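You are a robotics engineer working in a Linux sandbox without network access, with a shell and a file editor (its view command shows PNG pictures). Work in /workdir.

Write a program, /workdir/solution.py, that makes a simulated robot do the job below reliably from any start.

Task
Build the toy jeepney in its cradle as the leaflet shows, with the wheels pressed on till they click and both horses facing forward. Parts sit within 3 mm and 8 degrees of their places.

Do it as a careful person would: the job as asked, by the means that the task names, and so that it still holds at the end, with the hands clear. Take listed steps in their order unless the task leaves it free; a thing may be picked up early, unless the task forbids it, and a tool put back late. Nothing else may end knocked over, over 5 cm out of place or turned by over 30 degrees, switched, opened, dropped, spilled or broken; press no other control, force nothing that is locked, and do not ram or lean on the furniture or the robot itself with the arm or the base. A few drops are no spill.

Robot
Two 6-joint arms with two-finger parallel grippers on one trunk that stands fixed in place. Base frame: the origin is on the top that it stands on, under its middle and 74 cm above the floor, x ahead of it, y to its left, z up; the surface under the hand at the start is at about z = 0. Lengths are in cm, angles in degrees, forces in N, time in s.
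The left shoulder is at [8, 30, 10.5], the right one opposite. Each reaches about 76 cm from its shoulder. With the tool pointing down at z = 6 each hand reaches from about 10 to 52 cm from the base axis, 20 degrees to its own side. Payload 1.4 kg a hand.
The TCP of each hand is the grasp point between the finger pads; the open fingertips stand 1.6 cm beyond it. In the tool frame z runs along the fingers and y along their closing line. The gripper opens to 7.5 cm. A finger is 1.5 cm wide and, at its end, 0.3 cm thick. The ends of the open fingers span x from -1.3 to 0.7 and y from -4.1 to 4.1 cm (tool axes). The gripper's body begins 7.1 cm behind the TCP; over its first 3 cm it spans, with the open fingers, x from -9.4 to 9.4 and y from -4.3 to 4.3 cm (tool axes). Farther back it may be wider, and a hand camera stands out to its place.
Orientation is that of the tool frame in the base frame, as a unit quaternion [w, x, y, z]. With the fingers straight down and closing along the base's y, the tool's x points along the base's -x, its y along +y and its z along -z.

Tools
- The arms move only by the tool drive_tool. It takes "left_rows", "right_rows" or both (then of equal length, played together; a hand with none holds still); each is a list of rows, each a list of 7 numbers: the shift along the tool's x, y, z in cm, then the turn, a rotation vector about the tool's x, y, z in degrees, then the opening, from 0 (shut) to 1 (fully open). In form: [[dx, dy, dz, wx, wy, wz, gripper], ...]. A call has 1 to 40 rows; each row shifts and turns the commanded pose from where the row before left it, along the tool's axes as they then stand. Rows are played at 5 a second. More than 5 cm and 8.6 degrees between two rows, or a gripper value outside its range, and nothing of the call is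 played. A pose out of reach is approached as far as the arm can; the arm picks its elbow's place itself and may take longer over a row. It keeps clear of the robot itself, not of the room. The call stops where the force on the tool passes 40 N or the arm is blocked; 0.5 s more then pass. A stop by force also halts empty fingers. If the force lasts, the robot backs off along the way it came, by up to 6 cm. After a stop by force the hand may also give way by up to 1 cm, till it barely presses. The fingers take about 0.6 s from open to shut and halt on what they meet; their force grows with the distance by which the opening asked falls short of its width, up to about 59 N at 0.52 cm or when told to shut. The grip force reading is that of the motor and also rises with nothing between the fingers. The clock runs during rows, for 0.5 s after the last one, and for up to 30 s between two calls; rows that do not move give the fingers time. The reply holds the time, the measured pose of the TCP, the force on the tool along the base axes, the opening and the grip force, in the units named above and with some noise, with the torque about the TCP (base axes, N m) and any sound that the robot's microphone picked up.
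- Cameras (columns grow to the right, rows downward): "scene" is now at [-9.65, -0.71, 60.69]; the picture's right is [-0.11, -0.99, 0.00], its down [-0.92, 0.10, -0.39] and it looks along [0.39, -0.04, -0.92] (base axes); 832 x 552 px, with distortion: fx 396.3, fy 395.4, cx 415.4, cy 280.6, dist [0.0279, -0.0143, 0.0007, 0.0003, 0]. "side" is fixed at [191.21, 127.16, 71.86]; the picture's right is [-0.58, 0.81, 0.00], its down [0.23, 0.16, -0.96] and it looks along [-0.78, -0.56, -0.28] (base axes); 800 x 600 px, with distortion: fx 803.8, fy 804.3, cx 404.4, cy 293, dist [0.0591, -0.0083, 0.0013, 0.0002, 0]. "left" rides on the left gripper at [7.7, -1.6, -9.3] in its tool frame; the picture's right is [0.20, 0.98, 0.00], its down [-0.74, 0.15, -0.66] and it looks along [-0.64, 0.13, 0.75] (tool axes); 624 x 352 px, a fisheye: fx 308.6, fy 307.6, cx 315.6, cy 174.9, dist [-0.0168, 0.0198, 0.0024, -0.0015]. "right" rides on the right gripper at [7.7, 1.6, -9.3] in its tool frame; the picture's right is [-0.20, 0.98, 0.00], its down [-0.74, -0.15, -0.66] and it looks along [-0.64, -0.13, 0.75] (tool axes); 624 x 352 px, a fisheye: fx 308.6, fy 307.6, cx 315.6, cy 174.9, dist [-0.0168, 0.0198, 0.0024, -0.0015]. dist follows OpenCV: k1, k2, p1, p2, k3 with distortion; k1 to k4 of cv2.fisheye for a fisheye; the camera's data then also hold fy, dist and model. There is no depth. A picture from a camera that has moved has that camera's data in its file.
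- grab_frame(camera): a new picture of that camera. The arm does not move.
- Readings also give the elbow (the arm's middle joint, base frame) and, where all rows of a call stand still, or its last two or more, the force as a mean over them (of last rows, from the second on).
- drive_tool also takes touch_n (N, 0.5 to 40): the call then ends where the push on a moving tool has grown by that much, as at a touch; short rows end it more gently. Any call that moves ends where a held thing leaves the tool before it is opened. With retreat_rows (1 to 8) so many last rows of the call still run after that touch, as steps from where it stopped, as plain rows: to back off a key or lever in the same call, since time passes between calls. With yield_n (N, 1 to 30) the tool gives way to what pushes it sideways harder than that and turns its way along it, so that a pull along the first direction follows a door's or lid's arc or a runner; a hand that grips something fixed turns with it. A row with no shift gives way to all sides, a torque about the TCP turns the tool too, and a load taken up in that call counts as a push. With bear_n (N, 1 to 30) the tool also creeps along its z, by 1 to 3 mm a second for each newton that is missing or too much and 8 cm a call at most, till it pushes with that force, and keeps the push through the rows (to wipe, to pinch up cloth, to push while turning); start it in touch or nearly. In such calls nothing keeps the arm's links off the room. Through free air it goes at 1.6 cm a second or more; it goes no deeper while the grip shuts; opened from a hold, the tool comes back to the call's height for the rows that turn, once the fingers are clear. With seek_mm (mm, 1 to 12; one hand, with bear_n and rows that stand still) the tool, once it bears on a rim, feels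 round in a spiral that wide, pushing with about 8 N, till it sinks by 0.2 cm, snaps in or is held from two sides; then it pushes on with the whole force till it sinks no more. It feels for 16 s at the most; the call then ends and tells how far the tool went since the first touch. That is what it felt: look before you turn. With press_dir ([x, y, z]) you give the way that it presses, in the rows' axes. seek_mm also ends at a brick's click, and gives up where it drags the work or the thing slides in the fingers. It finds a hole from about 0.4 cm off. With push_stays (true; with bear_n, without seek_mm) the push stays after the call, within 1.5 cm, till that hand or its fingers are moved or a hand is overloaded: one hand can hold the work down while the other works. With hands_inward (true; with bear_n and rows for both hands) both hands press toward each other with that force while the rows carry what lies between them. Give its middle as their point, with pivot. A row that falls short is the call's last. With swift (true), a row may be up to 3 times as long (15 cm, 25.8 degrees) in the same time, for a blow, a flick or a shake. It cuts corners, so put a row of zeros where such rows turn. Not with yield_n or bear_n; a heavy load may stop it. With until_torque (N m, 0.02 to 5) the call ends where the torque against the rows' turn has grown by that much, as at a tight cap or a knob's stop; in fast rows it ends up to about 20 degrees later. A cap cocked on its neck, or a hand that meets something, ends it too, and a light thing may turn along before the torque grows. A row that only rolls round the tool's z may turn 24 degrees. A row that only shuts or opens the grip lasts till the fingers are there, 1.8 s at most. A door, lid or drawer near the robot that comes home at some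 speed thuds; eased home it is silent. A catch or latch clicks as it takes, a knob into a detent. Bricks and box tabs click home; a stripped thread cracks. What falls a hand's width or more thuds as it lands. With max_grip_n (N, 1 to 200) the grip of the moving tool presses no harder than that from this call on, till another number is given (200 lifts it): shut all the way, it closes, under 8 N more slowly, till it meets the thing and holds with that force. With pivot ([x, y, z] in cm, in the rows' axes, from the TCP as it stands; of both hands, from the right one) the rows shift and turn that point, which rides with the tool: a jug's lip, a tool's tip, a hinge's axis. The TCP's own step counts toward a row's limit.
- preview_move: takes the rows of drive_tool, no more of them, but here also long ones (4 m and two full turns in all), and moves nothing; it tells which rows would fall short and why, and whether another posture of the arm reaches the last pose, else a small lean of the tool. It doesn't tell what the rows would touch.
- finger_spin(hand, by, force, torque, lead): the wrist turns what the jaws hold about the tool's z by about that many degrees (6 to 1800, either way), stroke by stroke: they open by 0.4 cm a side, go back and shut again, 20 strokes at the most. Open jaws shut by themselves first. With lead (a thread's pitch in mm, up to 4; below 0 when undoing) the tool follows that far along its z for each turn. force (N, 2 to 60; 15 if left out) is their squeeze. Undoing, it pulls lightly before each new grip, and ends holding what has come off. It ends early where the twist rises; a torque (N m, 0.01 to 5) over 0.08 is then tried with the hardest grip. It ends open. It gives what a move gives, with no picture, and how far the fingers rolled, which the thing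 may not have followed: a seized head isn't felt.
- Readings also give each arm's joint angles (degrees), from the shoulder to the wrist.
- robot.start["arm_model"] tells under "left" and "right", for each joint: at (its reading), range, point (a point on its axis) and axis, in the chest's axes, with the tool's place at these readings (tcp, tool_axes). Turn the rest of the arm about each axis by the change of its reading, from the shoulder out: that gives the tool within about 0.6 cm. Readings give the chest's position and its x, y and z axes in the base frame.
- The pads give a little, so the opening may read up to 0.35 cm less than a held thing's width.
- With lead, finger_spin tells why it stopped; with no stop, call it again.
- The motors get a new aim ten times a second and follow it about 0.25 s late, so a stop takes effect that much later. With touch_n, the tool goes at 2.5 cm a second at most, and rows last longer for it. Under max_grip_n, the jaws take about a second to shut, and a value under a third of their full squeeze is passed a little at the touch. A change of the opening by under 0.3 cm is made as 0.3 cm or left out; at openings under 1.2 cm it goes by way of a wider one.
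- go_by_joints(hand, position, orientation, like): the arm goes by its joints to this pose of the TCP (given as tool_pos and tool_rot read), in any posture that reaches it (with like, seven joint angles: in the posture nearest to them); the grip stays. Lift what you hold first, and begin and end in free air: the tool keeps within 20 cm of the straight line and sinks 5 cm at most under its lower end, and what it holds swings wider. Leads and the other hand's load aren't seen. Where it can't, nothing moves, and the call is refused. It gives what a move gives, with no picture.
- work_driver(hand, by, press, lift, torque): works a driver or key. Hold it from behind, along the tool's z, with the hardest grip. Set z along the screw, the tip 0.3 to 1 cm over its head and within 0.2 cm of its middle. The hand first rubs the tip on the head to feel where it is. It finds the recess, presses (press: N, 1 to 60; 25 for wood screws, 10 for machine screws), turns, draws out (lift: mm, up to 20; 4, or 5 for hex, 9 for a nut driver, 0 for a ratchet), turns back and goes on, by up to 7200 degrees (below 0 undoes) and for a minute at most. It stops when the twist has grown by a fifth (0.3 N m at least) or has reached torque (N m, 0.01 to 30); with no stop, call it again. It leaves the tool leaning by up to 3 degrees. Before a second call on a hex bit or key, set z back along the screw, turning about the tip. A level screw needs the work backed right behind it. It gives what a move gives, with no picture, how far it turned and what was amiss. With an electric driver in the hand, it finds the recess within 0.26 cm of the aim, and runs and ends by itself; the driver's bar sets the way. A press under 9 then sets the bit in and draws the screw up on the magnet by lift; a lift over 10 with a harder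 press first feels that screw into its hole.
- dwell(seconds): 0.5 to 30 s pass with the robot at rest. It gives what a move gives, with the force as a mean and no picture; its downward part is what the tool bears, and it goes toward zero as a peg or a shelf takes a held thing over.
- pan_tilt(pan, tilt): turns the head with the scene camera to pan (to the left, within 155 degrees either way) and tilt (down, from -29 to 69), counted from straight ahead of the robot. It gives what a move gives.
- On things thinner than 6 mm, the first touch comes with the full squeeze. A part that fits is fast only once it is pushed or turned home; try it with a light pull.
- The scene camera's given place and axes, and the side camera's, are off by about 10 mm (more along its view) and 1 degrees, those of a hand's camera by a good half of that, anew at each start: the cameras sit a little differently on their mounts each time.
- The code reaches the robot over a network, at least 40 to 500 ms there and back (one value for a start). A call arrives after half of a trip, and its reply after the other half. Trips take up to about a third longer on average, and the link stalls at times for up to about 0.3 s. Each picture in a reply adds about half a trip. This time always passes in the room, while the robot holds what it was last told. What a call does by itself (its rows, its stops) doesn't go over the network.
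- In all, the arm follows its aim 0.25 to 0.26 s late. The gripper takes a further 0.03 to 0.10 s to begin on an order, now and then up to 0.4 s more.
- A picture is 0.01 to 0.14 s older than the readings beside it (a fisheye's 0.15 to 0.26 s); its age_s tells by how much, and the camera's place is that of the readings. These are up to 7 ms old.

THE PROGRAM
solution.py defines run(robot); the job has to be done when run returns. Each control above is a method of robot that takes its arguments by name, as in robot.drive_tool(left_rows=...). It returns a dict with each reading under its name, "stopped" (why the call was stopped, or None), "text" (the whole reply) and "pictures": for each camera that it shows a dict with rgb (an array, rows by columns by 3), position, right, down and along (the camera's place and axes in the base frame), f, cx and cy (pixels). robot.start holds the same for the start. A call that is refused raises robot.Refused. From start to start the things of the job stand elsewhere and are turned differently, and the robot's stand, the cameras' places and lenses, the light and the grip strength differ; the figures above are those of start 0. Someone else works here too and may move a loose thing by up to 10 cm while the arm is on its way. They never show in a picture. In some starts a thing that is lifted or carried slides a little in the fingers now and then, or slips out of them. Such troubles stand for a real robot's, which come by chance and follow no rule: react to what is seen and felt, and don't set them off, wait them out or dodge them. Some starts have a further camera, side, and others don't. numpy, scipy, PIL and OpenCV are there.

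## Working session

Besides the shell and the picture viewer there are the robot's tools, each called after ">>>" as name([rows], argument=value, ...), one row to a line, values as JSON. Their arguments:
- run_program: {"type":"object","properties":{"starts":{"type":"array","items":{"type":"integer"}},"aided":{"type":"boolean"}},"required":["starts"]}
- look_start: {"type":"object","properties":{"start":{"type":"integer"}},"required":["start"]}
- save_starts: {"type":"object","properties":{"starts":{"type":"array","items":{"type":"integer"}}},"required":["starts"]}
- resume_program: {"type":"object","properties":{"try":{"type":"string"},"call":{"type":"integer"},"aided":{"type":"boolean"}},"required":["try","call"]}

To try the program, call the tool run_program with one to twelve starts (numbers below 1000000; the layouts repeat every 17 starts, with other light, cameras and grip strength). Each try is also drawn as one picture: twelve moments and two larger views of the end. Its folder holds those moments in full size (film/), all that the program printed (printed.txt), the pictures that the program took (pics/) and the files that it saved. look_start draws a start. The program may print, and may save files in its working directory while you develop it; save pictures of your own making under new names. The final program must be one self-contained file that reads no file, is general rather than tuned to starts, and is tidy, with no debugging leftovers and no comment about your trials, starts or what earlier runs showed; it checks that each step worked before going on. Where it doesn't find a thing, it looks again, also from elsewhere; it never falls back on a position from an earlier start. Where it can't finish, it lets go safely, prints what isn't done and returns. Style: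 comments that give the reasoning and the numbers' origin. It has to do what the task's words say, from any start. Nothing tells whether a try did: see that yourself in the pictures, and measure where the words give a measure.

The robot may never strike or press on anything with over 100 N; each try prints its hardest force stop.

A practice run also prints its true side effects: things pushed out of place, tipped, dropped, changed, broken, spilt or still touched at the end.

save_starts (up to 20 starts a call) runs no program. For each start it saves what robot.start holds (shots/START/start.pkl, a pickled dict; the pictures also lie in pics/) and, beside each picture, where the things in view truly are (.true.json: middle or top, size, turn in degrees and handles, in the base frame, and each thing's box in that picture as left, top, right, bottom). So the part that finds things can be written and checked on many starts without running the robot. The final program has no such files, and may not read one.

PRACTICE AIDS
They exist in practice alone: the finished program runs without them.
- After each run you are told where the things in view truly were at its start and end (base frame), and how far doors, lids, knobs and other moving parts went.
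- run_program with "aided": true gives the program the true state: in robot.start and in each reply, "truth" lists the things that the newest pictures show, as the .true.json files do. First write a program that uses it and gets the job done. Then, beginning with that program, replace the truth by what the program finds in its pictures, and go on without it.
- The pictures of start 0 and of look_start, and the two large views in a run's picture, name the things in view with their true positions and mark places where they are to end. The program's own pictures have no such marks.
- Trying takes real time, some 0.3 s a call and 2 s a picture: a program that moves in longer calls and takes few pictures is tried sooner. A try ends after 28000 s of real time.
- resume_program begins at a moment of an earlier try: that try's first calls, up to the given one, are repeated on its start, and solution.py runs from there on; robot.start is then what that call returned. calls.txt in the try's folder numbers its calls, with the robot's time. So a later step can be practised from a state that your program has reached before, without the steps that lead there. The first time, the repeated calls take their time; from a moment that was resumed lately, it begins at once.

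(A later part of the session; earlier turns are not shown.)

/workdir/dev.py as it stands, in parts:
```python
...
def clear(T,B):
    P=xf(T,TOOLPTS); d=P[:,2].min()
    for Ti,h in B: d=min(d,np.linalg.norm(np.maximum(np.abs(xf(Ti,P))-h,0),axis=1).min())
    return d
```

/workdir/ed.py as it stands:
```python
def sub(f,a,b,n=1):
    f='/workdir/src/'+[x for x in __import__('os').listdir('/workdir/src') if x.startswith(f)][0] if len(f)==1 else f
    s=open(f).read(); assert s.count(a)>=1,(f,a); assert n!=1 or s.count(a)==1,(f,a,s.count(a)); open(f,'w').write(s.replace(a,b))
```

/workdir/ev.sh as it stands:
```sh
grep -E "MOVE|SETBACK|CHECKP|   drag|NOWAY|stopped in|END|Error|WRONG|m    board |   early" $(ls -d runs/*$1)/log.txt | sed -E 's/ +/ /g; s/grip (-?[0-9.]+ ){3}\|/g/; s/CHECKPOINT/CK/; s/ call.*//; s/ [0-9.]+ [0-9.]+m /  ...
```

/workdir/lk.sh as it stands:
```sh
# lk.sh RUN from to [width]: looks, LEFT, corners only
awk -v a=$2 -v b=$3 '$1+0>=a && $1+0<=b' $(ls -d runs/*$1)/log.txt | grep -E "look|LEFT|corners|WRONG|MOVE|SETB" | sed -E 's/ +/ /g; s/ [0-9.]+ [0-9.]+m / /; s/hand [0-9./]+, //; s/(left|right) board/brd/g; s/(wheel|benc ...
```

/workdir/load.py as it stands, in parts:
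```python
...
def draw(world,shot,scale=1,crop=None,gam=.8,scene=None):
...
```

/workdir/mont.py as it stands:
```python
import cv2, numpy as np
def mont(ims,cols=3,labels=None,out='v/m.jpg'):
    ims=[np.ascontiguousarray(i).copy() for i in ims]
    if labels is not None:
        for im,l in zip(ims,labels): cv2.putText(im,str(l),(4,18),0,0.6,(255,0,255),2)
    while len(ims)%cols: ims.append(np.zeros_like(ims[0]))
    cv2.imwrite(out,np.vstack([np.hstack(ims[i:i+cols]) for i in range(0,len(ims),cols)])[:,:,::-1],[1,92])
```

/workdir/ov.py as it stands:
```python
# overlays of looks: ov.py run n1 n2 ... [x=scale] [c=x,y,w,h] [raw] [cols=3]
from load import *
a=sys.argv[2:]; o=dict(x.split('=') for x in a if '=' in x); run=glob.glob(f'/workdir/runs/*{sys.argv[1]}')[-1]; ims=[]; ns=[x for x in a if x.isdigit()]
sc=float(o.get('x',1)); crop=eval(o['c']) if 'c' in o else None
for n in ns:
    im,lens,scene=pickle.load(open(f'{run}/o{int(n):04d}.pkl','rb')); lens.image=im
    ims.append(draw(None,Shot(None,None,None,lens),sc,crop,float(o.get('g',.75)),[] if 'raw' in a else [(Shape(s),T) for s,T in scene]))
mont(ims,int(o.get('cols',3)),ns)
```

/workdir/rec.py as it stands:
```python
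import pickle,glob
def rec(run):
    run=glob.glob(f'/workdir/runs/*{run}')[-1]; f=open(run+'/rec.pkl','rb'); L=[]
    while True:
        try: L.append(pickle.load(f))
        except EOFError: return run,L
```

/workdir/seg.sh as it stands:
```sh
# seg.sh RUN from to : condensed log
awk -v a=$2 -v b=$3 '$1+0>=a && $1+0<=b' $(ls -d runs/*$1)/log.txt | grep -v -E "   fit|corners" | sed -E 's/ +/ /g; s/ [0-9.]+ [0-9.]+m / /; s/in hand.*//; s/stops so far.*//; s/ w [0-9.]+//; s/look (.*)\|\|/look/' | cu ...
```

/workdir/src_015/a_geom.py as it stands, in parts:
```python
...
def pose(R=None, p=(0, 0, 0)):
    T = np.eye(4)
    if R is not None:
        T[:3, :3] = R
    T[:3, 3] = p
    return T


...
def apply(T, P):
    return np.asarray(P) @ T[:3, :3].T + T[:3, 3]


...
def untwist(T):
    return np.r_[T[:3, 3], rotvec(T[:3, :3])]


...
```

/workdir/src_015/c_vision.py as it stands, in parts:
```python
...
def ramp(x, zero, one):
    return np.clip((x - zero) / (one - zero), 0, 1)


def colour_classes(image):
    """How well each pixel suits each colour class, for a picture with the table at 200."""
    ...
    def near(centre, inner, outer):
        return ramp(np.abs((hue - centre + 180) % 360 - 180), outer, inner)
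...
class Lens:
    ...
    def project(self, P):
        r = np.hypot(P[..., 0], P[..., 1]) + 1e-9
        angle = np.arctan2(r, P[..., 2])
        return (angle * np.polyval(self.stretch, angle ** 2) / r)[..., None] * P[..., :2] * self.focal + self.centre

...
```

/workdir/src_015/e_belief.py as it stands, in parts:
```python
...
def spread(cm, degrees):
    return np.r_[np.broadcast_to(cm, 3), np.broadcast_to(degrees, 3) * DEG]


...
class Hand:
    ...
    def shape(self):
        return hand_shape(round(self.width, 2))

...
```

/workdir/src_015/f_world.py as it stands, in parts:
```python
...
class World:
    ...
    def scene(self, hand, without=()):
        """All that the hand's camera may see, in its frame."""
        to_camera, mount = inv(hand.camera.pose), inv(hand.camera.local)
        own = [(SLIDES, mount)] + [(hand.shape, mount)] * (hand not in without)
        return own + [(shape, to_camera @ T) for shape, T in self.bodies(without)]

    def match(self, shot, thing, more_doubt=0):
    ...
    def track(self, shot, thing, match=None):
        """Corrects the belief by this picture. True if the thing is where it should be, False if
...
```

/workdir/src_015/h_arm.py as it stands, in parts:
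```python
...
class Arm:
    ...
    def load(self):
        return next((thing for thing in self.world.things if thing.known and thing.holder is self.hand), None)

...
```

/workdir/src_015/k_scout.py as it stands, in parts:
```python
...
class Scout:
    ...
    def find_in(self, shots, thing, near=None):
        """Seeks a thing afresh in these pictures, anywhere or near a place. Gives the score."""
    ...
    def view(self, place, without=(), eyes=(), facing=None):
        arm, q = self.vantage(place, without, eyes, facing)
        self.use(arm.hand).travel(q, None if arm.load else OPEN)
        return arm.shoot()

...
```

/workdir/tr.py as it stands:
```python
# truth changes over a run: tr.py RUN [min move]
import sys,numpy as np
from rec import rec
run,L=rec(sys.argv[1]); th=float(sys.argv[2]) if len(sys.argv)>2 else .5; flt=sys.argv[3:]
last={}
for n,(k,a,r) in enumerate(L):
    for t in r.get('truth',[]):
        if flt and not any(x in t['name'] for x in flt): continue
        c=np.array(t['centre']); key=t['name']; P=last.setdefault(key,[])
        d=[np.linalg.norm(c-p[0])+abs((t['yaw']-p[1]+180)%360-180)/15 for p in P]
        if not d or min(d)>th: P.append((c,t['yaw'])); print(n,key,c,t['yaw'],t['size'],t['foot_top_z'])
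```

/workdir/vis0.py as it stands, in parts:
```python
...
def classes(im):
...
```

```bash
cd /workdir; export OMP_NUM_THREADS=1 OPENBLAS_NUM_THREADS=1; for s in 88:340:375 94:518:545 101:478:500; do IFS=: read r a b <<<$s; echo "== $r"; awk -v a=$a -v b=$b '$1+0>=a && $1+0<=b' runs/015_start$r/log.txt | grep -E "look|fit|MOVE|SETB" | sed -E 's/ +/ /g; s/ [0-9.]+ [0-9.]+m / /; s/look.*(horse!? [0-9.\/]+).*\|\|/look \1/; s/look hand.*/look/' | cut -c1-70 | tr '\n' ';' | cut -c1-900; echo; done; for r in 98 99; do echo "== $r"; python tr.py 015_start$r 0.5 horse 2>&1 | tail -8 | cut -c1-160; done
```

```text
== 88
 340 look horse 0.44/0.5/41 true -16.3 -34.5 4.7 yaw -51 err -0.02 0.0; 347 look horse! 0.27/4.2/69 true -16.4 -34.6 1.8 yaw -52 err -0.11 0.; 349 look horse! 0.23/3.7/86 true -16.4 -34.6 1.8 yaw -52 err -0.11 0.; 351 look horse! 0.26/3.8/65 true -16.4 -34.6 1.8 yaw -52 err -0.11 0.; 353 look; 353 fit horse -23 -9 129 0.00/-0.0; 353 fit horse 12 38 35 0.00/-0.0; 353 fit horse 10 2 -178 0.00/-0.0; 353 fit horse 18 -9 -57 0.08/-1.5; 355 look; 355 fit horse 41 12 33 0.15/-0.6; 355 fit horse -8 3 23 0.02/-1.8; 355 fit horse -19 -50 0 0.00/-0.0; 355 fit horse 18 -9 149 0.06/-1.5; 355 fit horse 12 5 -34 0.00/-0.0; 357 look; 357 fit horse -11 20 120 0.00/-0.0; 357 fit horse -5 -5 94 0.03/-1.5; 360 look; 360 fit horse -6 4 -31 0.04/-1.7; 360 fit horse 19 -8 116 0.06/-1.3; 360 fit horse 11 2 -177 0.13/-0.9; 363 look; 363 fit horse -1 -28 39 0.00/-0.0; 363 fit horse 33 19 -175 0.11/-1.1; 366 look;

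== 94
 518 look horse 0.65/2.5/61 true -25.9 4.8 4.1 yaw 45 err -0.17 0.05 0; 524 look horse! 0.16/2.0/59 true -25.7 4.7 1.8 yaw 44 err -0.26 0.14 ; 527 look horse! 0.04/5.1/94 true -25.7 4.7 1.8 yaw 44 err -0.26 0.14 ; 529 look horse! 0.17/1.9/95 true -25.7 4.7 1.8 yaw 44 err -0.26 0.14 ; 529 SETBACK the horse does not sit right; 531 look; 531 fit horse -1 34 128 0.00/-0.0; 531 fit horse 30 42 94 0.00/-0.0; 533 look; 533 fit horse 28 43 21 0.00/-0.0; 533 fit horse 30 26 -50 0.00/-0.0; 535 look; 535 fit horse 94 57 147 0.00/-0.0; 535 fit horse 29 44 123 0.00/-0.0; 537 look; 537 fit horse 36 16 82 0.05/-1.7; 539 look; 539 fit horse -11 25 116 0.00/-0.0; 539 fit horse 39 15 93 0.00/-0.0; 539 fit horse 34 19 178 0.00/-0.0; 541 look; 541 fit horse 47 26 -61 0.00/-0.0; 541 fit horse 52 23 64 0.06/-1.5; 544 look; 544 fit horse -10 -1 1 0.00/-0.0;

== 101
 480 look horse! 0.26/4.0/70 true -4.9 -35.4 1.8 yaw 45 err -0.41 0.10; 482 look horse! 0.18/1.8/79 true -4.9 -35.4 1.8 yaw 45 err -0.41 0.10; 484 look horse! 0.23/1.8/56 true -4.9 -35.4 1.8 yaw 45 err -0.41 0.10; 486 look; 486 fit right board 19 7 -29 0.53/11.8; 488 look right board 0.64/0.5/721, hand 0.70/0.4/851, chassis 0.48/3.; 490 look right board 0.63/1.2/723, hand 0.75/0.3/866, right board 0.5; 490 fit horse 47 -32 58 0.08/-0.9; 492 look; 494 look; 494 fit horse 35 9 95 0.12/-0.9; 497 look; 497 fit horse 54 66 -2 0.00/-0.0; 497 fit horse 4 -7 61 0.09/-1.4; 497 fit horse 8 -1 5 0.12/-1.0; 500 look; 500 fit horse 36 10 96 0.09/-1.4;

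== 98
382 toy horse [34.4 27.  10.9] -45.0 [3.0, 0.8, 3.6] [9.1, 12.7]
386 toy horse [34.4 26.9 10.3] -45.0 [3.0, 0.8, 3.6] [8.4, 12.1]
397 toy horse [60.3 39.5  4.1] 41.0 [3.0, 0.8, 3.6] [2.3, 6.0]
399 toy horse [36.8 29.5 12.6] -45.0 [3.0, 0.8, 3.6] [10.8, 14.4]
401 toy horse [36.4 29.  11. ] -45.0 [3.0, 0.8, 3.6] [9.2, 12.8]
406 toy horse [36.7 29.1 10.4] -45.0 [3.0, 0.8, 3.6] [8.6, 12.2]
408 toy horse [21.9 43.   1.2] -54.0 [3.0, 0.8, 3.6] [-0.7, 3.1]
544 toy horse [21.8 42.9  1.2] -73.0 [3.0, 0.8, 3.6] [-0.7, 3.1]
== 99
476 toy horse [20.3  5.7 13.1] -46.0 [3.0, 0.8, 3.6] [11.2, 14.9]
478 toy horse [20.5  5.7 11. ] -45.0 [3.0, 0.8, 3.6] [9.2, 12.8]
481 toy horse [20.3  5.6 10.1] -45.0 [3.0, 0.8, 3.6] [8.3, 11.9]
495 toy horse [55.9 11.7  4.2] 48.0 [3.0, 0.8, 3.6] [2.3, 6.0]
497 toy horse [22.8  8.1 12.9] -45.0 [3.0, 0.8, 3.6] [11.1, 14.7]
499 toy horse [22.6  7.9 11.1] -45.0 [3.0, 0.8, 3.6] [9.3, 12.9]
502 toy horse [22.5  7.8 10. ] -45.0 [3.0, 0.8, 3.6] [8.2, 11.9]
702 toy horse [16.8 13.8  1.2] -44.0 [3.0, 0.8, 3.6] [-0.7, 3.1]
```

```bash
cd /workdir; export OMP_NUM_THREADS=1 OPENBLAS_NUM_THREADS=1; bash ev.sh 015_start98 | cut -c1-1800;  bash seg.sh 015_start98 378 412 140
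```

```text
[0] 18 wheel L 0.6 >chassis;[1] 40 wheel L 3.2 >chassis;[2] 60 wheel L 0.6 >chassis;[3] 83 wheel L 0.9 >chassis;[4] 102 bonnet L 7.0 >table; 123 drag 8.28 73.95 52.68 3.03 -8.55 -2.80 0.00 0.12 -0.72 3.05 -0.89 -2.49 1.52; 134 bench L 12.9 sk 15 0 5 >table; 154 bench L 1.1 >chassis;[5] 177 bench L 8.1 sk -15 0 5 >chassis; 189 ! the bench sits in the fingers otherwise than planned; 189 bench L 6.9 sk -177 -1 30 >table; 199 bench L 1.4 >chassis;[6] 221 windscreen L 0.5 >chassis; 227 board 0.65 ;[7] 241 bonnet L 0.8 >chassis;[8] 262 early sign 3.43 3.43; 262 early horse 0.00 0.00; 262 early horse 0.65 0.65; 262 panel L 0.5 >chassis;[9] 280 panel L 2.5 sk -8 0 3 >chassis;[10] 311 roof L 2.7 >chassis;[11] 334 sign L 22.1 >table; 353 sign L 12.5 >roof;[12] 371 horse L 0.2 >bonnet;[13] 389 horse L 2.8 >bonnet;[14] 431 WRONG panel; 466 ! the panel was not found; 502 ! the panel was not found; 512 sign L 5.8 >table; 529 roof L 5.5 >table; 545 panel L 0.5 >chassis; 565 WRONG roof; 573 roof L 0.3 >chassis; 599 ! the roof does not sit right; 599 roof L 1.8 >chassis; 633 WRONG panel; 668 ! the panel was not found; 702 ! the panel was not found; 736 ! the panel was not found;END real 6529.514185190201 cpu 511.787634862;
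 378 l rows 5 lag -0.18 -0.03 -0.36 | -0.5 -0.4 -0.3 F -0 -0 -2 
 379 look true 4.7 -21.2 3.7 yaw -86 err 0.13 -0.02 -0.02
 380 l rows 16 lag 0.08 -0.01 0.13 | 0.1 -0.1 -0.5 F -0 0 1 
 381 look true -10.8 -1.5 12.8 yaw -1 err -0.01 -0.11 -0.09
 382 l rows 4 lag 0.01 -0.13 0.05 | 0.3 -0.4 -0.6 F 3 -0 1 
 383 look true -10.9 -1.4 10.9 yaw -1 err 0.07 -0.11 -0.10
 384 l rows 2 lag -0.04 -0.14 -0.03 | 0.4 -0.7 -0.5 F 2 0 -1 
 385 l rows 2 lag -0.06 -0.13 -0.06 | 0.2 -0.6 -0.1 F 2 -1 -0 
 385 hover -0.00 -0.02 1.02 | -0.3 -0.2 0.4 
 386 l rows 7 lag 0.00 -0.10 -0.01 | 0.1 -0.2 -0.1 F 3 -1 2 
 386 peck 0.07 -0.03 0.34 | -0.1 -0.4 -0.0 aim 0.00 0.00 0.00 
 387 l rows 3 lag 0.04 -0.09 0.03 | 0.2 -0.1 -0.0 F 2 -0 3 
 387 seated 0.04 -0.01 0.06 | 0.0 -0.1 0.1 
 387 seated 0.04 -0.01 0.06 | 0.0 -0.1 0.1 
 388 l rows 8 lag 0.11 -0.12 -0.17 | 0.2 -0.1 0.1 F 0 -0 -2 
 389 look true -10.8 -1.4 10.0 yaw -1 err 0.08 -0.11 -0.02
 389 LEFT horse 0.04 0.05 0.14 | -0.2 -0.3 0.5
 389 MOVE horse left cost 2.8 grip -0.59 0.00 2.68 | 0.0 150.0 0.0 skew 0 0 0 to bonnet
 390 l rows 17 lag -0.09 0.09 -0.02 | -0.2 -0.1 -0.5 F 3 -1 2 
 391 look true -1.0 25.4 2.6 yaw 84 err -0.12 -0.00 -0.10
 392 l rows 4 lag 0.05 0.08 0.15 | -0.0 0.1 -0.3 F -2 -0 1 
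 393 look true -1.0 25.4 2.6 yaw 84 err -0.26 0.10 -0.09
 394 l rows 2 lag 0.10 0.02 0.08 | 0.3 0.4 -0.5 F -2 -1 -0 
 395 l rows 5 lag 0.11 0.05 0.11 | 0.1 0.5 -0.1 F -12 -2 -2 
 396 l rows 2 lag 0.12 0.07 0.12 | 0.0 0.6 -0.1 F 3 0 4 
 396 gripped 0.51 of 0.58 off -0.03 -0.03 -0.04 | 0.2 -0.3 -0.3
 397 l rows 4 lag 0.23 0.18 0.08 | -0.0 0.8 -0.1 F -8 -1 -1 
 398 look true -1.0 25.6 4.2 yaw 85 err -0.21 0.01 -0.13
 399 l rows 14 lag -0.05 -0.25 -0.10 | 0.6 -0.3 -0.1 F 3 1 1 
 400 look true -10.9 2.1 12.6 yaw -1 err 0.01 -0.15 -0.06
 401 l rows 4 lag -0.12 -0.05 0.01 | 0.5 -0.4 0.1 F 4 1 2 
 402 look true -10.9 1.5 11.0 yaw -1 err 0.01 -0.12 -0.02
 403 l rows 2 lag -0.23 0.01 -0.05 | 0.3 -0.6 0.1 F -3 -2 -1 
 404 l rows 2 lag -0.11 -0.09 -0.07 | 0.3 -0.5 -0.1 F 3 0 2 
 405 l rows 2 lag -0.10 -0.10 -0.07 | 0.5 -0.3 -0.3 F 1 -0 -0 
 405 hover 0.02 0.02 1.06 | 0.3 -0.2 -0.1 
 406 l rows 7 lag 0.06 -0.04 0.05 | 0.3 -0.4 -0.4 F 0 0 1 
 406 peck 0.09 -0.06 0.46 | -0.2 0.1 -0.2 aim 0.00 0.00 0.00 
 407 l rows 3 lag 0.04 -0.06 0.04 | 0.1 -0.5 -0.3 F 1 -1 3 
 407 seated -0.02 0.01 0.11 | -0.2 0.1 0.0 
 408 l rows 2 lag 0.09 -0.08 0.15 | 0.1 -0.2 -0.4 F 2 -0 7 heard: thud
 408 seated 0.01 0.02 0.08 | 0.1 -0.3 -0.1 
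 408 seated 0.01 0.02 0.08 | 0.1 -0.3 -0.1 
 409 l rows 8 lag -0.04 -0.19 -0.12 | 0.5 -0.2 -0.1 F 1 -1 -3 
 410 look true -10.7 1.7 10.0 yaw -1 err 0.07 -0.15 -0.08
 410 LEFT horse 0.05 0.01 0.08 | -0.3 1.8 0.4
 411 l rows 14 lag 0.14 -0.02 -0.07 | 0.1 0.1 0.0 F 1 -1 2 
 412 look true 3.4 0.1 11.9 yaw -1 err 0.01 -0.12 -0.12
 412 LEFT roof 0.07 -0.05 -0.08 | -0.4 0.4 -0.5
```

```bash
cd /workdir; export OMP_NUM_THREADS=1 OPENBLAS_NUM_THREADS=1; cat t68.py; python t68.py 015_start98 386 410 horse 2>&1 | cut -c1-200 | tail -28; python ov.py 015_start98 389 400 402 410 cols=2
```

```text
# t68.py RUN a b names : log lines with truth of things in chassis frame
import sys,re,numpy as np,glob
from rec import rec
run,L=rec(sys.argv[1]); a,b=int(sys.argv[2]),int(sys.argv[3]); flt=sys.argv[4:]
G={}
for l in open(glob.glob('runs/*'+sys.argv[1])[0]+'/log.txt'):
    w=l.split()
    if w and w[0].isdigit() and a<=int(w[0])<=b and not re.search('look|corners|fit',l): G.setdefault(int(w[0]),[]).append(re.sub(r'in hand.*|stops so far.*| w [\d.]+','',' '.join(w[3:])))
for n,(k,_,r) in enumerate(L[:b+1]):
    for t in r.get('truth',[]):
        if 'chassis' in t['name']: ch=t
    if n<a: continue
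    y=np.radians(ch['yaw']); R=np.array([[np.cos(y),np.sin(y)],[-np.sin(y),np.cos(y)]]); o=[]
    for t in r.get('truth',[]):
        if any(x in t['name'] for x in flt):
            p=R@(np.array(t['centre'][:2])-ch['centre'][:2])
            if abs(p[1])<6 and abs(p[0])<16: o.append(f"{t['name'].split()[-1][:5]} {p[0]:.1f},{p[1]:.1f} z{t['foot_top_z'][0]}-{t['foot_top_z'][1]}")
    print(n,' ; '.join(G.get(n,[k]))[:125],'||',*o)
386 l rows 7 lag 0.00 -0.10 -0.01 | 0.1 -0.2 -0.1 F 3 -1 2 ; peck 0.07 -0.03 0.34 | -0.1 -0.4 -0.0 aim 0.00 0.00 0.00  || horse -10.8,-1.4 z8.4-12.1
387 l rows 3 lag 0.04 -0.09 0.03 | 0.2 -0.1 -0.0 F 2 -0 3 ; seated 0.04 -0.01 0.06 | 0.0 -0.1 0.1  ; seated 0.04 -0.01 0.06 | 0.0 || horse -10.8,-1.4 z8.2-11.8
388 l rows 8 lag 0.11 -0.12 -0.17 | 0.2 -0.1 0.1 F 0 -0 -2 || horse -10.8,-1.4 z8.2-11.8
389 LEFT horse 0.04 0.05 0.14 | -0.2 -0.3 0.5 ; MOVE horse left cost 2.8 grip -0.59 0.00 2.68 | 0.0 150.0 0.0 skew 0 0 0 to bonne || horse -10.8,-1.4 z8.2-11.8
390 l rows 17 lag -0.09 0.09 -0.02 | -0.2 -0.1 -0.5 F 3 -1 2 || horse -10.8,-1.4 z8.2-11.8
391 grab_frame || horse -10.8,-1.4 z8.2-11.8
392 l rows 4 lag 0.05 0.08 0.15 | -0.0 0.1 -0.3 F -2 -0 1 || horse -10.8,-1.4 z8.2-11.8
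393 grab_frame || horse -10.8,-1.4 z8.2-11.8
394 l rows 2 lag 0.10 0.02 0.08 | 0.3 0.4 -0.5 F -2 -1 -0 || horse -10.8,-1.4 z8.2-11.8
395 l rows 5 lag 0.11 0.05 0.11 | 0.1 0.5 -0.1 F -12 -2 -2 || horse -10.8,-1.4 z8.2-11.8
396 l rows 2 lag 0.12 0.07 0.12 | 0.0 0.6 -0.1 F 3 0 4 ; gripped 0.51 of 0.58 off -0.03 -0.03 -0.04 | 0.2 -0.3 -0.3 || horse -10.8,-1.4 z8.2-11.8
397 l rows 4 lag 0.23 0.18 0.08 | -0.0 0.8 -0.1 F -8 -1 -1 || horse -10.8,-1.4 z8.2-11.8
398 grab_frame || horse -10.8,-1.4 z8.2-11.8
399 l rows 14 lag -0.05 -0.25 -0.10 | 0.6 -0.3 -0.1 F 3 1 1 || horse -10.9,2.1 z10.8-14.4 horse -10.8,-1.4 z8.2-11.8
400 grab_frame || horse -10.9,2.1 z10.8-14.4 horse -10.8,-1.4 z8.2-11.8
401 l rows 4 lag -0.12 -0.05 0.01 | 0.5 -0.4 0.1 F 4 1 2 || horse -10.9,1.5 z9.2-12.8 horse -10.8,-1.4 z8.2-11.8
402 grab_frame || horse -10.9,1.5 z9.2-12.8 horse -10.8,-1.4 z8.2-11.8
403 l rows 2 lag -0.23 0.01 -0.05 | 0.3 -0.6 0.1 F -3 -2 -1 || horse -10.7,1.6 z9.0-12.7 horse -10.8,-1.4 z8.2-11.8
404 l rows 2 lag -0.11 -0.09 -0.07 | 0.3 -0.5 -0.1 F 3 0 2 || horse -10.6,1.8 z9.2-12.8 horse -10.8,-1.4 z8.2-11.8
405 l rows 2 lag -0.10 -0.10 -0.07 | 0.5 -0.3 -0.3 F 1 -0 -0 ; hover 0.02 0.02 1.06 | 0.3 -0.2 -0.1  || horse -10.7,1.7 z9.1-12.8 horse -10.8,-1.4 z8.2-11.8
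406 l rows 7 lag 0.06 -0.04 0.05 | 0.3 -0.4 -0.4 F 0 0 1 ; peck 0.09 -0.06 0.46 | -0.2 0.1 -0.2 aim 0.00 0.00 0.00  || horse -10.7,1.7 z8.6-12.2 horse -10.8,-1.4 z8.2-11.8
407 l rows 3 lag 0.04 -0.06 0.04 | 0.1 -0.5 -0.3 F 1 -1 3 ; seated -0.02 0.01 0.11 | -0.2 0.1 0.0  || horse -10.7,1.7 z8.2-11.9 horse -10.8,-1.4 z8.2-11.8
408 l rows 2 lag 0.09 -0.08 0.15 | 0.1 -0.2 -0.4 F 2 -0 7 heard: thud ; seated 0.01 0.02 0.08 | 0.1 -0.3 -0.1  ; seated 0.01 0.02 || horse -10.7,1.7 z8.2-11.9
409 l rows 8 lag -0.04 -0.19 -0.12 | 0.5 -0.2 -0.1 F 1 -1 -3 || horse -10.7,1.7 z8.2-11.8
410 LEFT horse 0.05 0.01 0.08 | -0.3 1.8 0.4 || horse -10.7,1.7 z8.2-11.8
```

View /workdir/v/m.jpg

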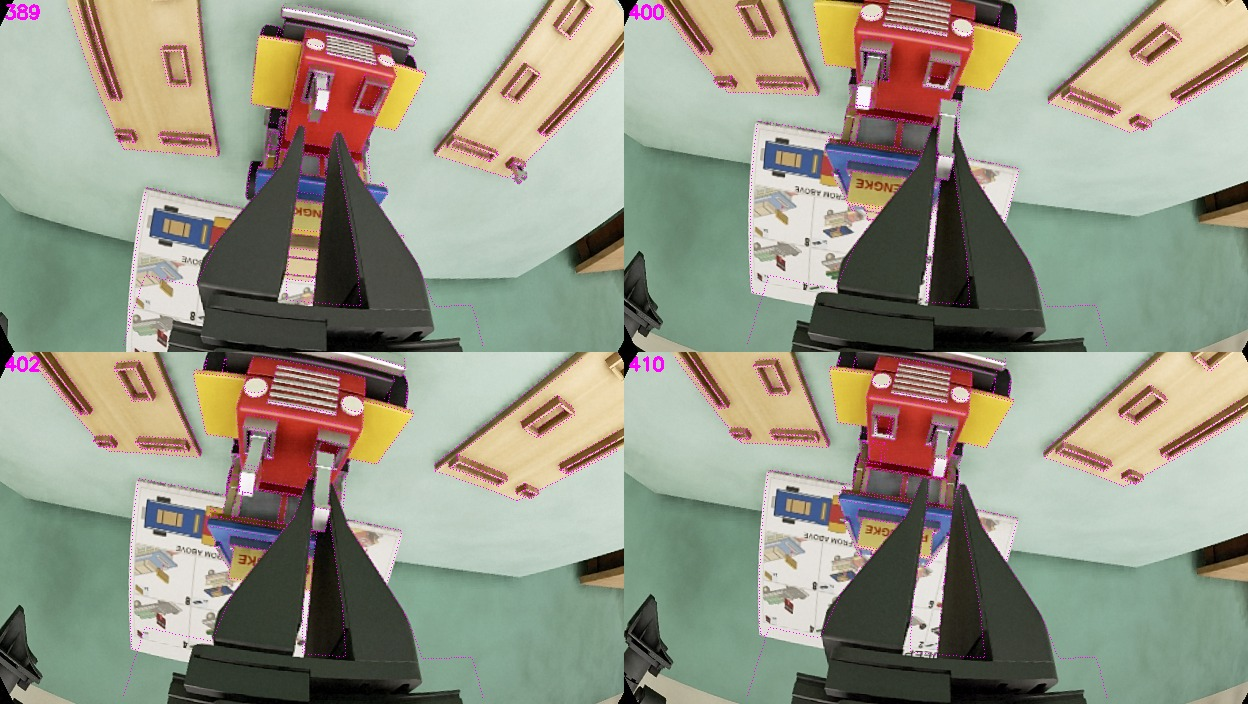

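```bash
cd /workdir; export OMP_NUM_THREADS=1 OPENBLAS_NUM_THREADS=1; (SRC=src_015 python replay.py 015_start88 340 347 349 351 353 355 360 >/tmp/r1.txt 2>&1; SRC=src_015 python replay.py 015_start101 472 480 482 484 >>/tmp/r1.txt 2>&1 ) & (SRC=src_015 python replay.py 015_start94 518 524 527 529 531 533 535 >/tmp/r2.txt 2>&1) &
cat > /tmp/e1.py <<'E'
import sys; sys.path.insert(0,'/workdir')
from ed import sub
sub('a','TABLE, BLACK, CHROME, WOOD, RED, YELLOW, BLUE, GREEN, ANY, FINGER, PAPER, LIGHT, CREAM = range(13)',
 'TABLE, BLACK, CHROME, WOOD, RED, YELLOW, BLUE, GREEN, ANY, FINGER, PAPER, LIGHT, CREAM, DECAL, GLINT, BARE = range(16)')
sub('b','''    bands = [(0, 0.8, ANY), (0.8, 2.23, RED), (2.23, 2.55, YELLOW), (2.55, 3.18, CHROME), (5.47, 6.17, YELLOW)]
''','''    painted = [DECAL, CHROME, DECAL, CHROME, CHROME, CHROME]        # on the broad faces only
    bands = [(0, 0.8, CHROME), (0.8, 2.55, painted), (2.55, 3.18, CHROME), (5.47, 6.17, YELLOW)]
''')
sub('b','''"horse": [(90, 0, 0), (-90, 0, 0)], "bench"''','''"horse": [(90, 0, 0), (-90, 0, 0), (0, -105, 0), (0, 69, 0), (0, 140, 0)], "bench"''')
sub('c','''    hue, sat, val = cv2.split(cv2.cvtColor(cv2.GaussianBlur(image, (0, 0), 0.6) + 4, cv2.COLOR_RGB2HSV))
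''','''    image = cv2.GaussianBlur(image, (0, 0), 0.6) + 4
    hue, sat, val = cv2.split(cv2.cvtColor(image, cv2.COLOR_RGB2HSV))
''')
sub('c','''               BLUE: near(''','''               DECAL: near(22, 28, 36) * ramp(sat, 0.45, 0.7) * ramp(val, 25, 50),
               BLUE: near(''')
sub('c','''    # The sign is yellow, but its face pales under the lamps. Blurred edges of wood give such stripes too.
    pale = near(49, 7, 14) * ramp(sat, 0.1, 0.16) * ramp(val, 150, 200)
    classes[CREAM] = np.maximum(classes[YELLOW], cv2.morphologyEx(pale, cv2.MORPH_OPEN, np.ones((3, 3))))
''','''    # The sign is yellow, but its face pales under the lamps and turns olive in the shade.
    # Blurred edges of wood give thin stripes of such colours too.
    faded = np.maximum(near(49, 7, 14) * ramp(sat, 0.1, 0.16) * ramp(val, 150, 200),
                       near(56, 9, 17) * ramp(sat, 0.28, 0.42) * ramp(val, 35, 70))
    classes[CREAM] = np.maximum(classes[YELLOW], cv2.morphologyEx(faded, cv2.MORPH_OPEN, np.ones((3, 3))))
    # Chrome on the table mirrors the table. It shows only by differing from the table round it.
    weight = classes[TABLE][..., None] ** 4 + np.float32(1e-3)
    around = cv2.blur(image * weight, (45, 45)) / cv2.blur(weight, (45, 45))[..., None]
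    odd = 0.85 * ramp(np.linalg.norm(image - around, axis=2) / np.linalg.norm(around, axis=2), 0.08, 0.2)
    classes[GLINT], classes[BARE] = 0.15 + odd, classes[TABLE] * (1 - odd)
''')
sub('c','''        colour[(colour == TABLE) & (colour[::-1] == FINGER)] = LIGHT    # the room may be behind a finger
''','''        colour[(colour == TABLE) & (colour[::-1] == FINGER)] = LIGHT    # the room may be behind a finger
        if shape is SHAPES["horse"]:
            glints = (colour == CHROME) & (colour[::-1] == TABLE)
            colour[glints], colour[glints[::-1]] = GLINT, BARE
''')
E
python /tmp/e1.py; wait; cat /tmp/r1.txt /tmp/r2.txt; ls /tmp/rp
```

```text
015_start101_472.pkl
015_start101_480.pkl
015_start101_482.pkl
015_start101_484.pkl
015_start85_267.pkl
015_start88_340.pkl
015_start88_347.pkl
015_start88_349.pkl
015_start88_351.pkl
015_start88_353.pkl
015_start88_355.pkl
015_start88_360.pkl
015_start94_518.pkl
015_start94_524.pkl
015_start94_527.pkl
015_start94_529.pkl
015_start94_531.pkl
015_start94_533.pkl
015_start94_535.pkl
log.txt
o0238.pkl
o0241.pkl
o0246.pkl
o0248.pkl
o0255.pkl
o0258.pkl
o0260.pkl
o0262.pkl
o0267.pkl
o0330.pkl
o0332.pkl
o0338.pkl
o0340.pkl
o0347.pkl
o0349.pkl
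o0351.pkl
o0353.pkl
o0355.pkl
o0357.pkl
o0360.pkl
o0415.pkl
o0418.pkl
o0422.pkl
o0424.pkl
o0426.pkl
o0436.pkl
o0444.pkl
o0446.pkl
o0448.pkl
o0451.pkl
o0452.pkl
o0454.pkl
o0458.pkl
o0462.pkl
o0464.pkl
o0466.pkl
o0470.pkl
o0472.pkl
o0474.pkl
o0476.pkl
o0478.pkl
o0480.pkl
o0482.pkl
o0484.pkl
o0487.pkl
o0492.pkl
o0499.pkl
o0505.pkl
o0514.pkl
o0518.pkl
o0524.pkl
o0527.pkl
o0529.pkl
o0531.pkl
o0533.pkl
o0535.pkl
```

```bash
cd /workdir; export OMP_NUM_THREADS=1 OPENBLAS_NUM_THREADS=1; cat > /tmp/e2.py <<'E'
import sys; sys.path.insert(0,'/workdir')
from ed import sub
sub('c','if shape is SHAPES["horse"]:','if (shape.colour == CHROME).all():')
sub('f','mask = classes[..., TABLE] < 100 if colour == CHROME else classes[..., colour] > 150','mask = classes[..., colour] > 150')
sub('f','"horse": CHROME}','"horse": GLINT}')
sub('f','(colour in (WOOD, CHROME))','(colour in (WOOD, GLINT))')
E
python /tmp/e2.py
cat > dumps.py <<'E'
from load import *
def dump(name):
    B,shot,things,truth=pickle.load(open(f'/tmp/rp/015_start{name}.pkl','rb'))
    for t in B.world.things: t.shape=SHAPES[t.kind]
    shot.view.classes={0:colour_classes(shot.view.image)}
    return B,shot,things,truth
E
cat > t78.py <<'E'
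from dumps import *
ims=[];L=[]
for n in '88_340 88_347 88_349 88_351 94_518 94_524 94_527 94_529 101_472 101_480 101_482 101_484'.split():
    B,shot,things,truth=dump(n); W=B.world; h=things[0]; W.track(shot,shot.hand); m=W.match(shot,h)
    print(n,f'{m.score:.2f} {m.surprise:.1f} {m.length:.0f}',m.step/spread(1,1))
    x,y=shot.view.project(apply(m.pose,h.shape.centre)).astype(int); c=(max(x-32,0),max(y-32,0),64,64)
    ims+=[draw(W,shot,4,c,scene=[(h.shape,m.pose)]+m.scene[1:]),cv2.resize(np.repeat(shot.view.classes[0][c[1]:c[1]+64,c[0]:c[0]+64,[GLINT]],3,2),None,fx=4,fy=4)]; L+=[n,n]
mont(ims,6,L)
E
python t78.py
```

```text
88_340 0.53 0.6 40 [ 0.07  0.02 -0.    0.18 -0.37  0.  ]
88_347 0.61 1.2 66 [ 0.22 -0.01  0.03  1.17 -0.2   0.38]
88_349 0.56 1.8 87 [ 0.17  0.18  0.08 -0.21  0.47  2.7 ]
88_351 0.66 1.8 63 [-0.11 -0.35 -0.32  1.37  1.02 -0.51]
94_518 0.73 2.6 59 [ 0.08 -0.01 -0.25 -0.15 -0.75  0.02]
94_524 0.64 1.1 63 [ 0.16 -0.05 -0.01 -0.31 -0.17 -0.42]
94_527 0.54 2.7 87 [ 0.48  0.16 -0.28  1.88  0.24  0.81]
94_529 0.52 2.4 86 [ 0.42  0.22 -0.26  2.04  0.52  1.13]
101_472 0.51 1.1 67 [ 0.18  0.    0.02 -0.01  0.1   0.27]
101_480 0.53 0.8 71 [-0.03 -0.04  0.05  0.25  1.59 -0.33]
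101_482 0.54 1.9 86 [-0.04 -0.18 -0.02  0.69  2.71 -2.55]
101_484 0.61 0.7 53 [-0.06 -0.21 -0.16  0.47 -0.26 -0.31]
```

View /workdir/v/m.jpg

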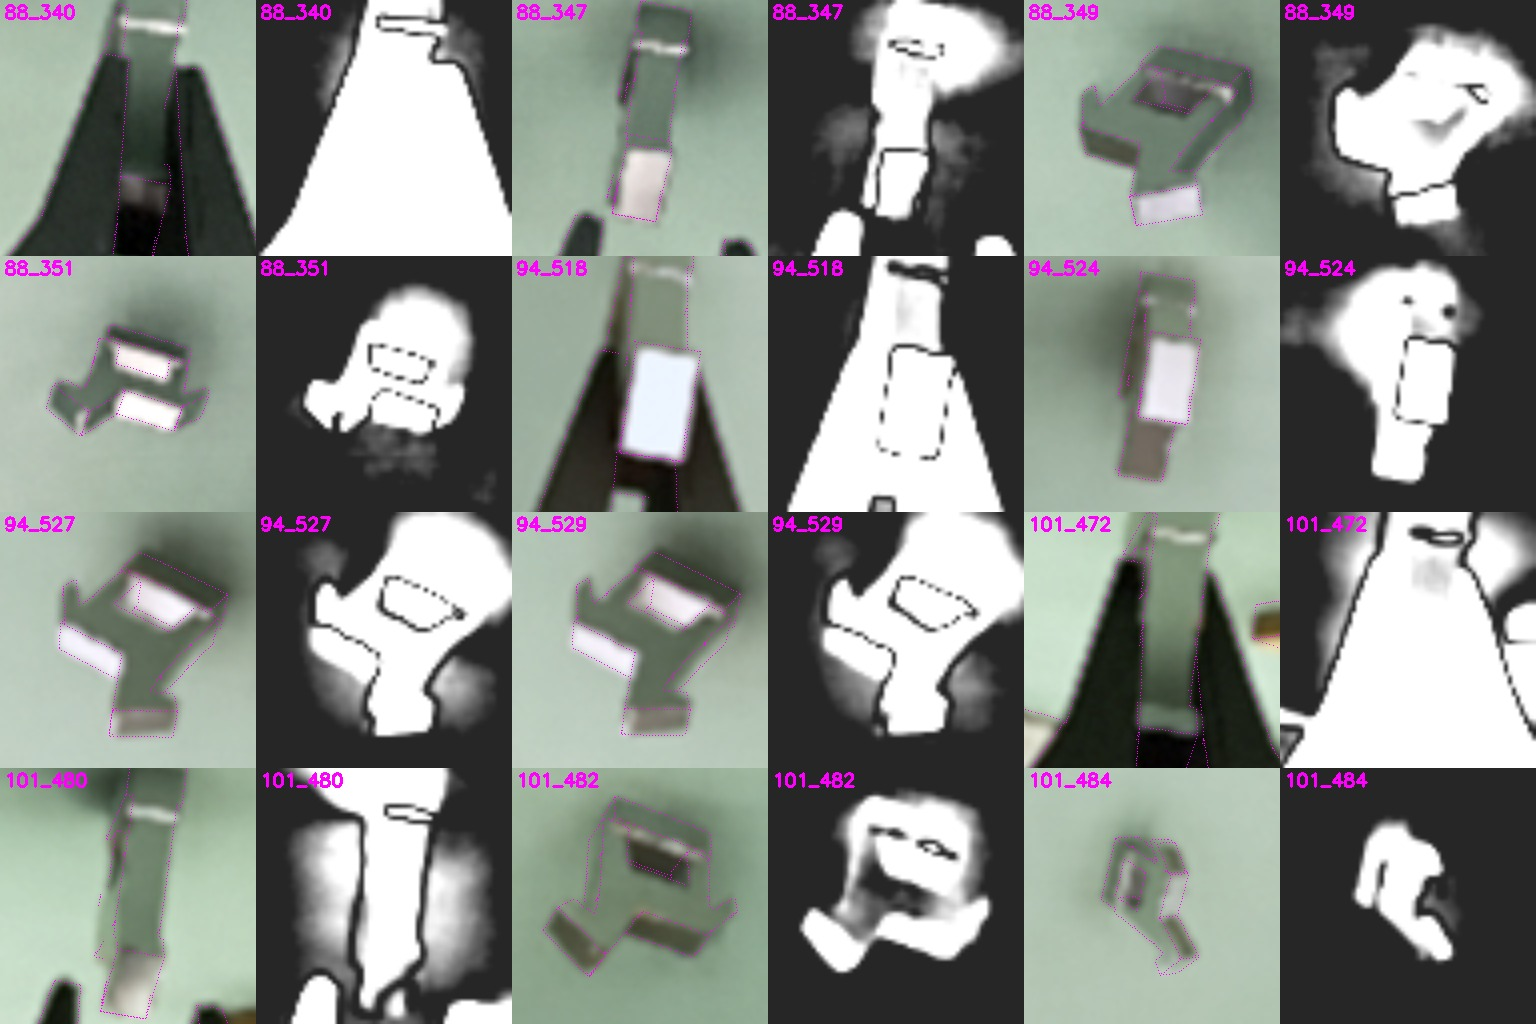

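```bash
cd /workdir; export OMP_NUM_THREADS=1 OPENBLAS_NUM_THREADS=1; sed -i 's/(45, 45)/(65, 65)/g' src/c_vision.py; cat > t79.py <<'E'
from dumps import *
import time
fits=[]
TR['hook']=lambda w,*a: fits.append(f"{a[3].lying[:2,3].round()} {a[3].score:.2f}/{a[3].evidence:.1f}") if w=='fit' else None
for n in '88_349 88_351 88_353 88_355 88_360 94_527 94_531 94_533 94_535 101_482 101_484'.split():
    B,shot,things,truth=dump(n); W=B.world; h=[t for t in W.things if t.kind=='horse' and t.holder is None][0]; W.track(shot,shot.hand); was=h.pose; t0=time.time(); fits.clear()
    d=np.linalg.norm(shot.hand.camera.pose[:3,3]-was[:3,3]); s=B.find_in([shot],h)
    print(n,f'dist {d:.0f} score {s:.2f}',untwist(inv(was)@h.pose)/spread(1,1) if s else '',f'{time.time()-t0:.0f}s',fits)
E
python t79.py
```

```text
88_349 dist 21 score 0.55 [0.22 0.26 0.02 0.28 0.25 3.05] 11s ['[10.  4.] 0.55/2.7', '[ 52. -33.] 0.00/-0.0', '[32. 29.] 0.28/0.2', '[17.  3.] 0.27/0.1', '[ 30. -11.] 0.00/-0.0', '[ 31. -22.] 0.00/-0.0', '[22. -6.] 0.32/0.5', '[32. 31.] 0.36/0.7']
88_351 dist 26 score 0.62 [-0.09 -0.24  0.02  0.3   0.32  0.04] 10s ['[10.  4.] 0.62/2.9', '[-25. -13.] 0.00/-0.0', '[ 18. -11.] 0.27/0.1', '[ 5. -3.] 0.19/-0.5', '[19.  3.] 0.00/-0.0', '[1. 5.] 0.00/-0.0', '[ 12. -30.] 0.00/-0.0', '[-12.   2.] 0.00/-0.0']
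88_353 dist 27 score 0.60 [ 0.1  -0.08  0.02  0.29  0.29 -1.36] 10s ['[10.  4.] 0.60/2.8', '[-27. -11.] 0.25/0.0', '[ 4. -4.] 0.00/-0.0', '[ 20. -10.] 0.30/0.4', '[18.  3.] 0.31/0.5', '[ 12. -29.] 0.00/-0.0', '[10. 34.] 0.00/-0.0']
88_355 dist 27 score 0.43 [ -0.53   7.42   2.45  45.5  -97.37  34.35] 9s ['[10.  4.] 0.41/1.2', '[ 5. -1.] 0.00/-0.0', '[-5.  2.] 0.00/-0.0', '[17.  4.] 0.43/1.4', '[-4.  3.] 0.00/-0.0', '[ 20. -17.] 0.00/-0.0', '[19. -9.] 0.26/0.0', '[23. 15.] 0.21/-0.3']
88_360 dist 35 score 0.00  8s ['[-5. -3.] 0.17/-0.6', '[10.  4.] 0.39/0.9', '[-0.  9.] 0.00/-0.0', '[74. 82.] 0.00/-0.0', '[38. 10.] 0.00/-0.0', '[ 19. -10.] 0.32/0.5', '[  1. -24.] 0.26/0.1']
94_527 dist 21 score 0.54 [ 0.53  0.19 -0.35  0.23  0.11  2.69] 3s ['[29. 42.] 0.54/2.8', '[-1. 47.] 0.02/-1.8']
94_531 dist 22 score 0.55 [ 0.32  0.08 -0.35  0.2   0.15 -0.63] 2s ['[28. 42.] 0.55/2.6', '[-1. 36.] 0.19/-0.4']
94_533 dist 22 score 0.00  6s ['[32. 24.] 0.00/-0.0', '[27. 42.] 0.00/-0.0', '[40. 41.] 0.23/-0.1', '[40. 14.] 0.00/-0.0', '[ 39. 102.] 0.00/-0.0', '[43.  7.] 0.00/-0.0']
94_535 dist 29 score 0.55 [ 0.08  0.19 -0.35  0.18  0.15 -2.75] 3s ['[49. 31.] 0.18/-0.6', '[28. 42.] 0.55/2.4', '[-14.  80.] 0.00/-0.0']
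101_482 dist 21 score 0.55 [ 0.11 -0.37 -0.2   0.2   0.97 -2.68] 2s ['[14. -8.] 0.55/2.8', '[ 23. -13.] 0.41/1.1']
101_484 dist 33 score 0.60 [-0.08 -0.24 -0.19  0.17  0.88 -2.03] 6s ['[24. 12.] 0.00/-0.0', '[14. -8.] 0.60/2.7', '[ 21. -16.] 0.49/1.6', '[-11.  -1.] 0.00/-0.0', '[ 4. -3.] 0.27/0.1', '[-10.  21.] 0.00/-0.0']
```

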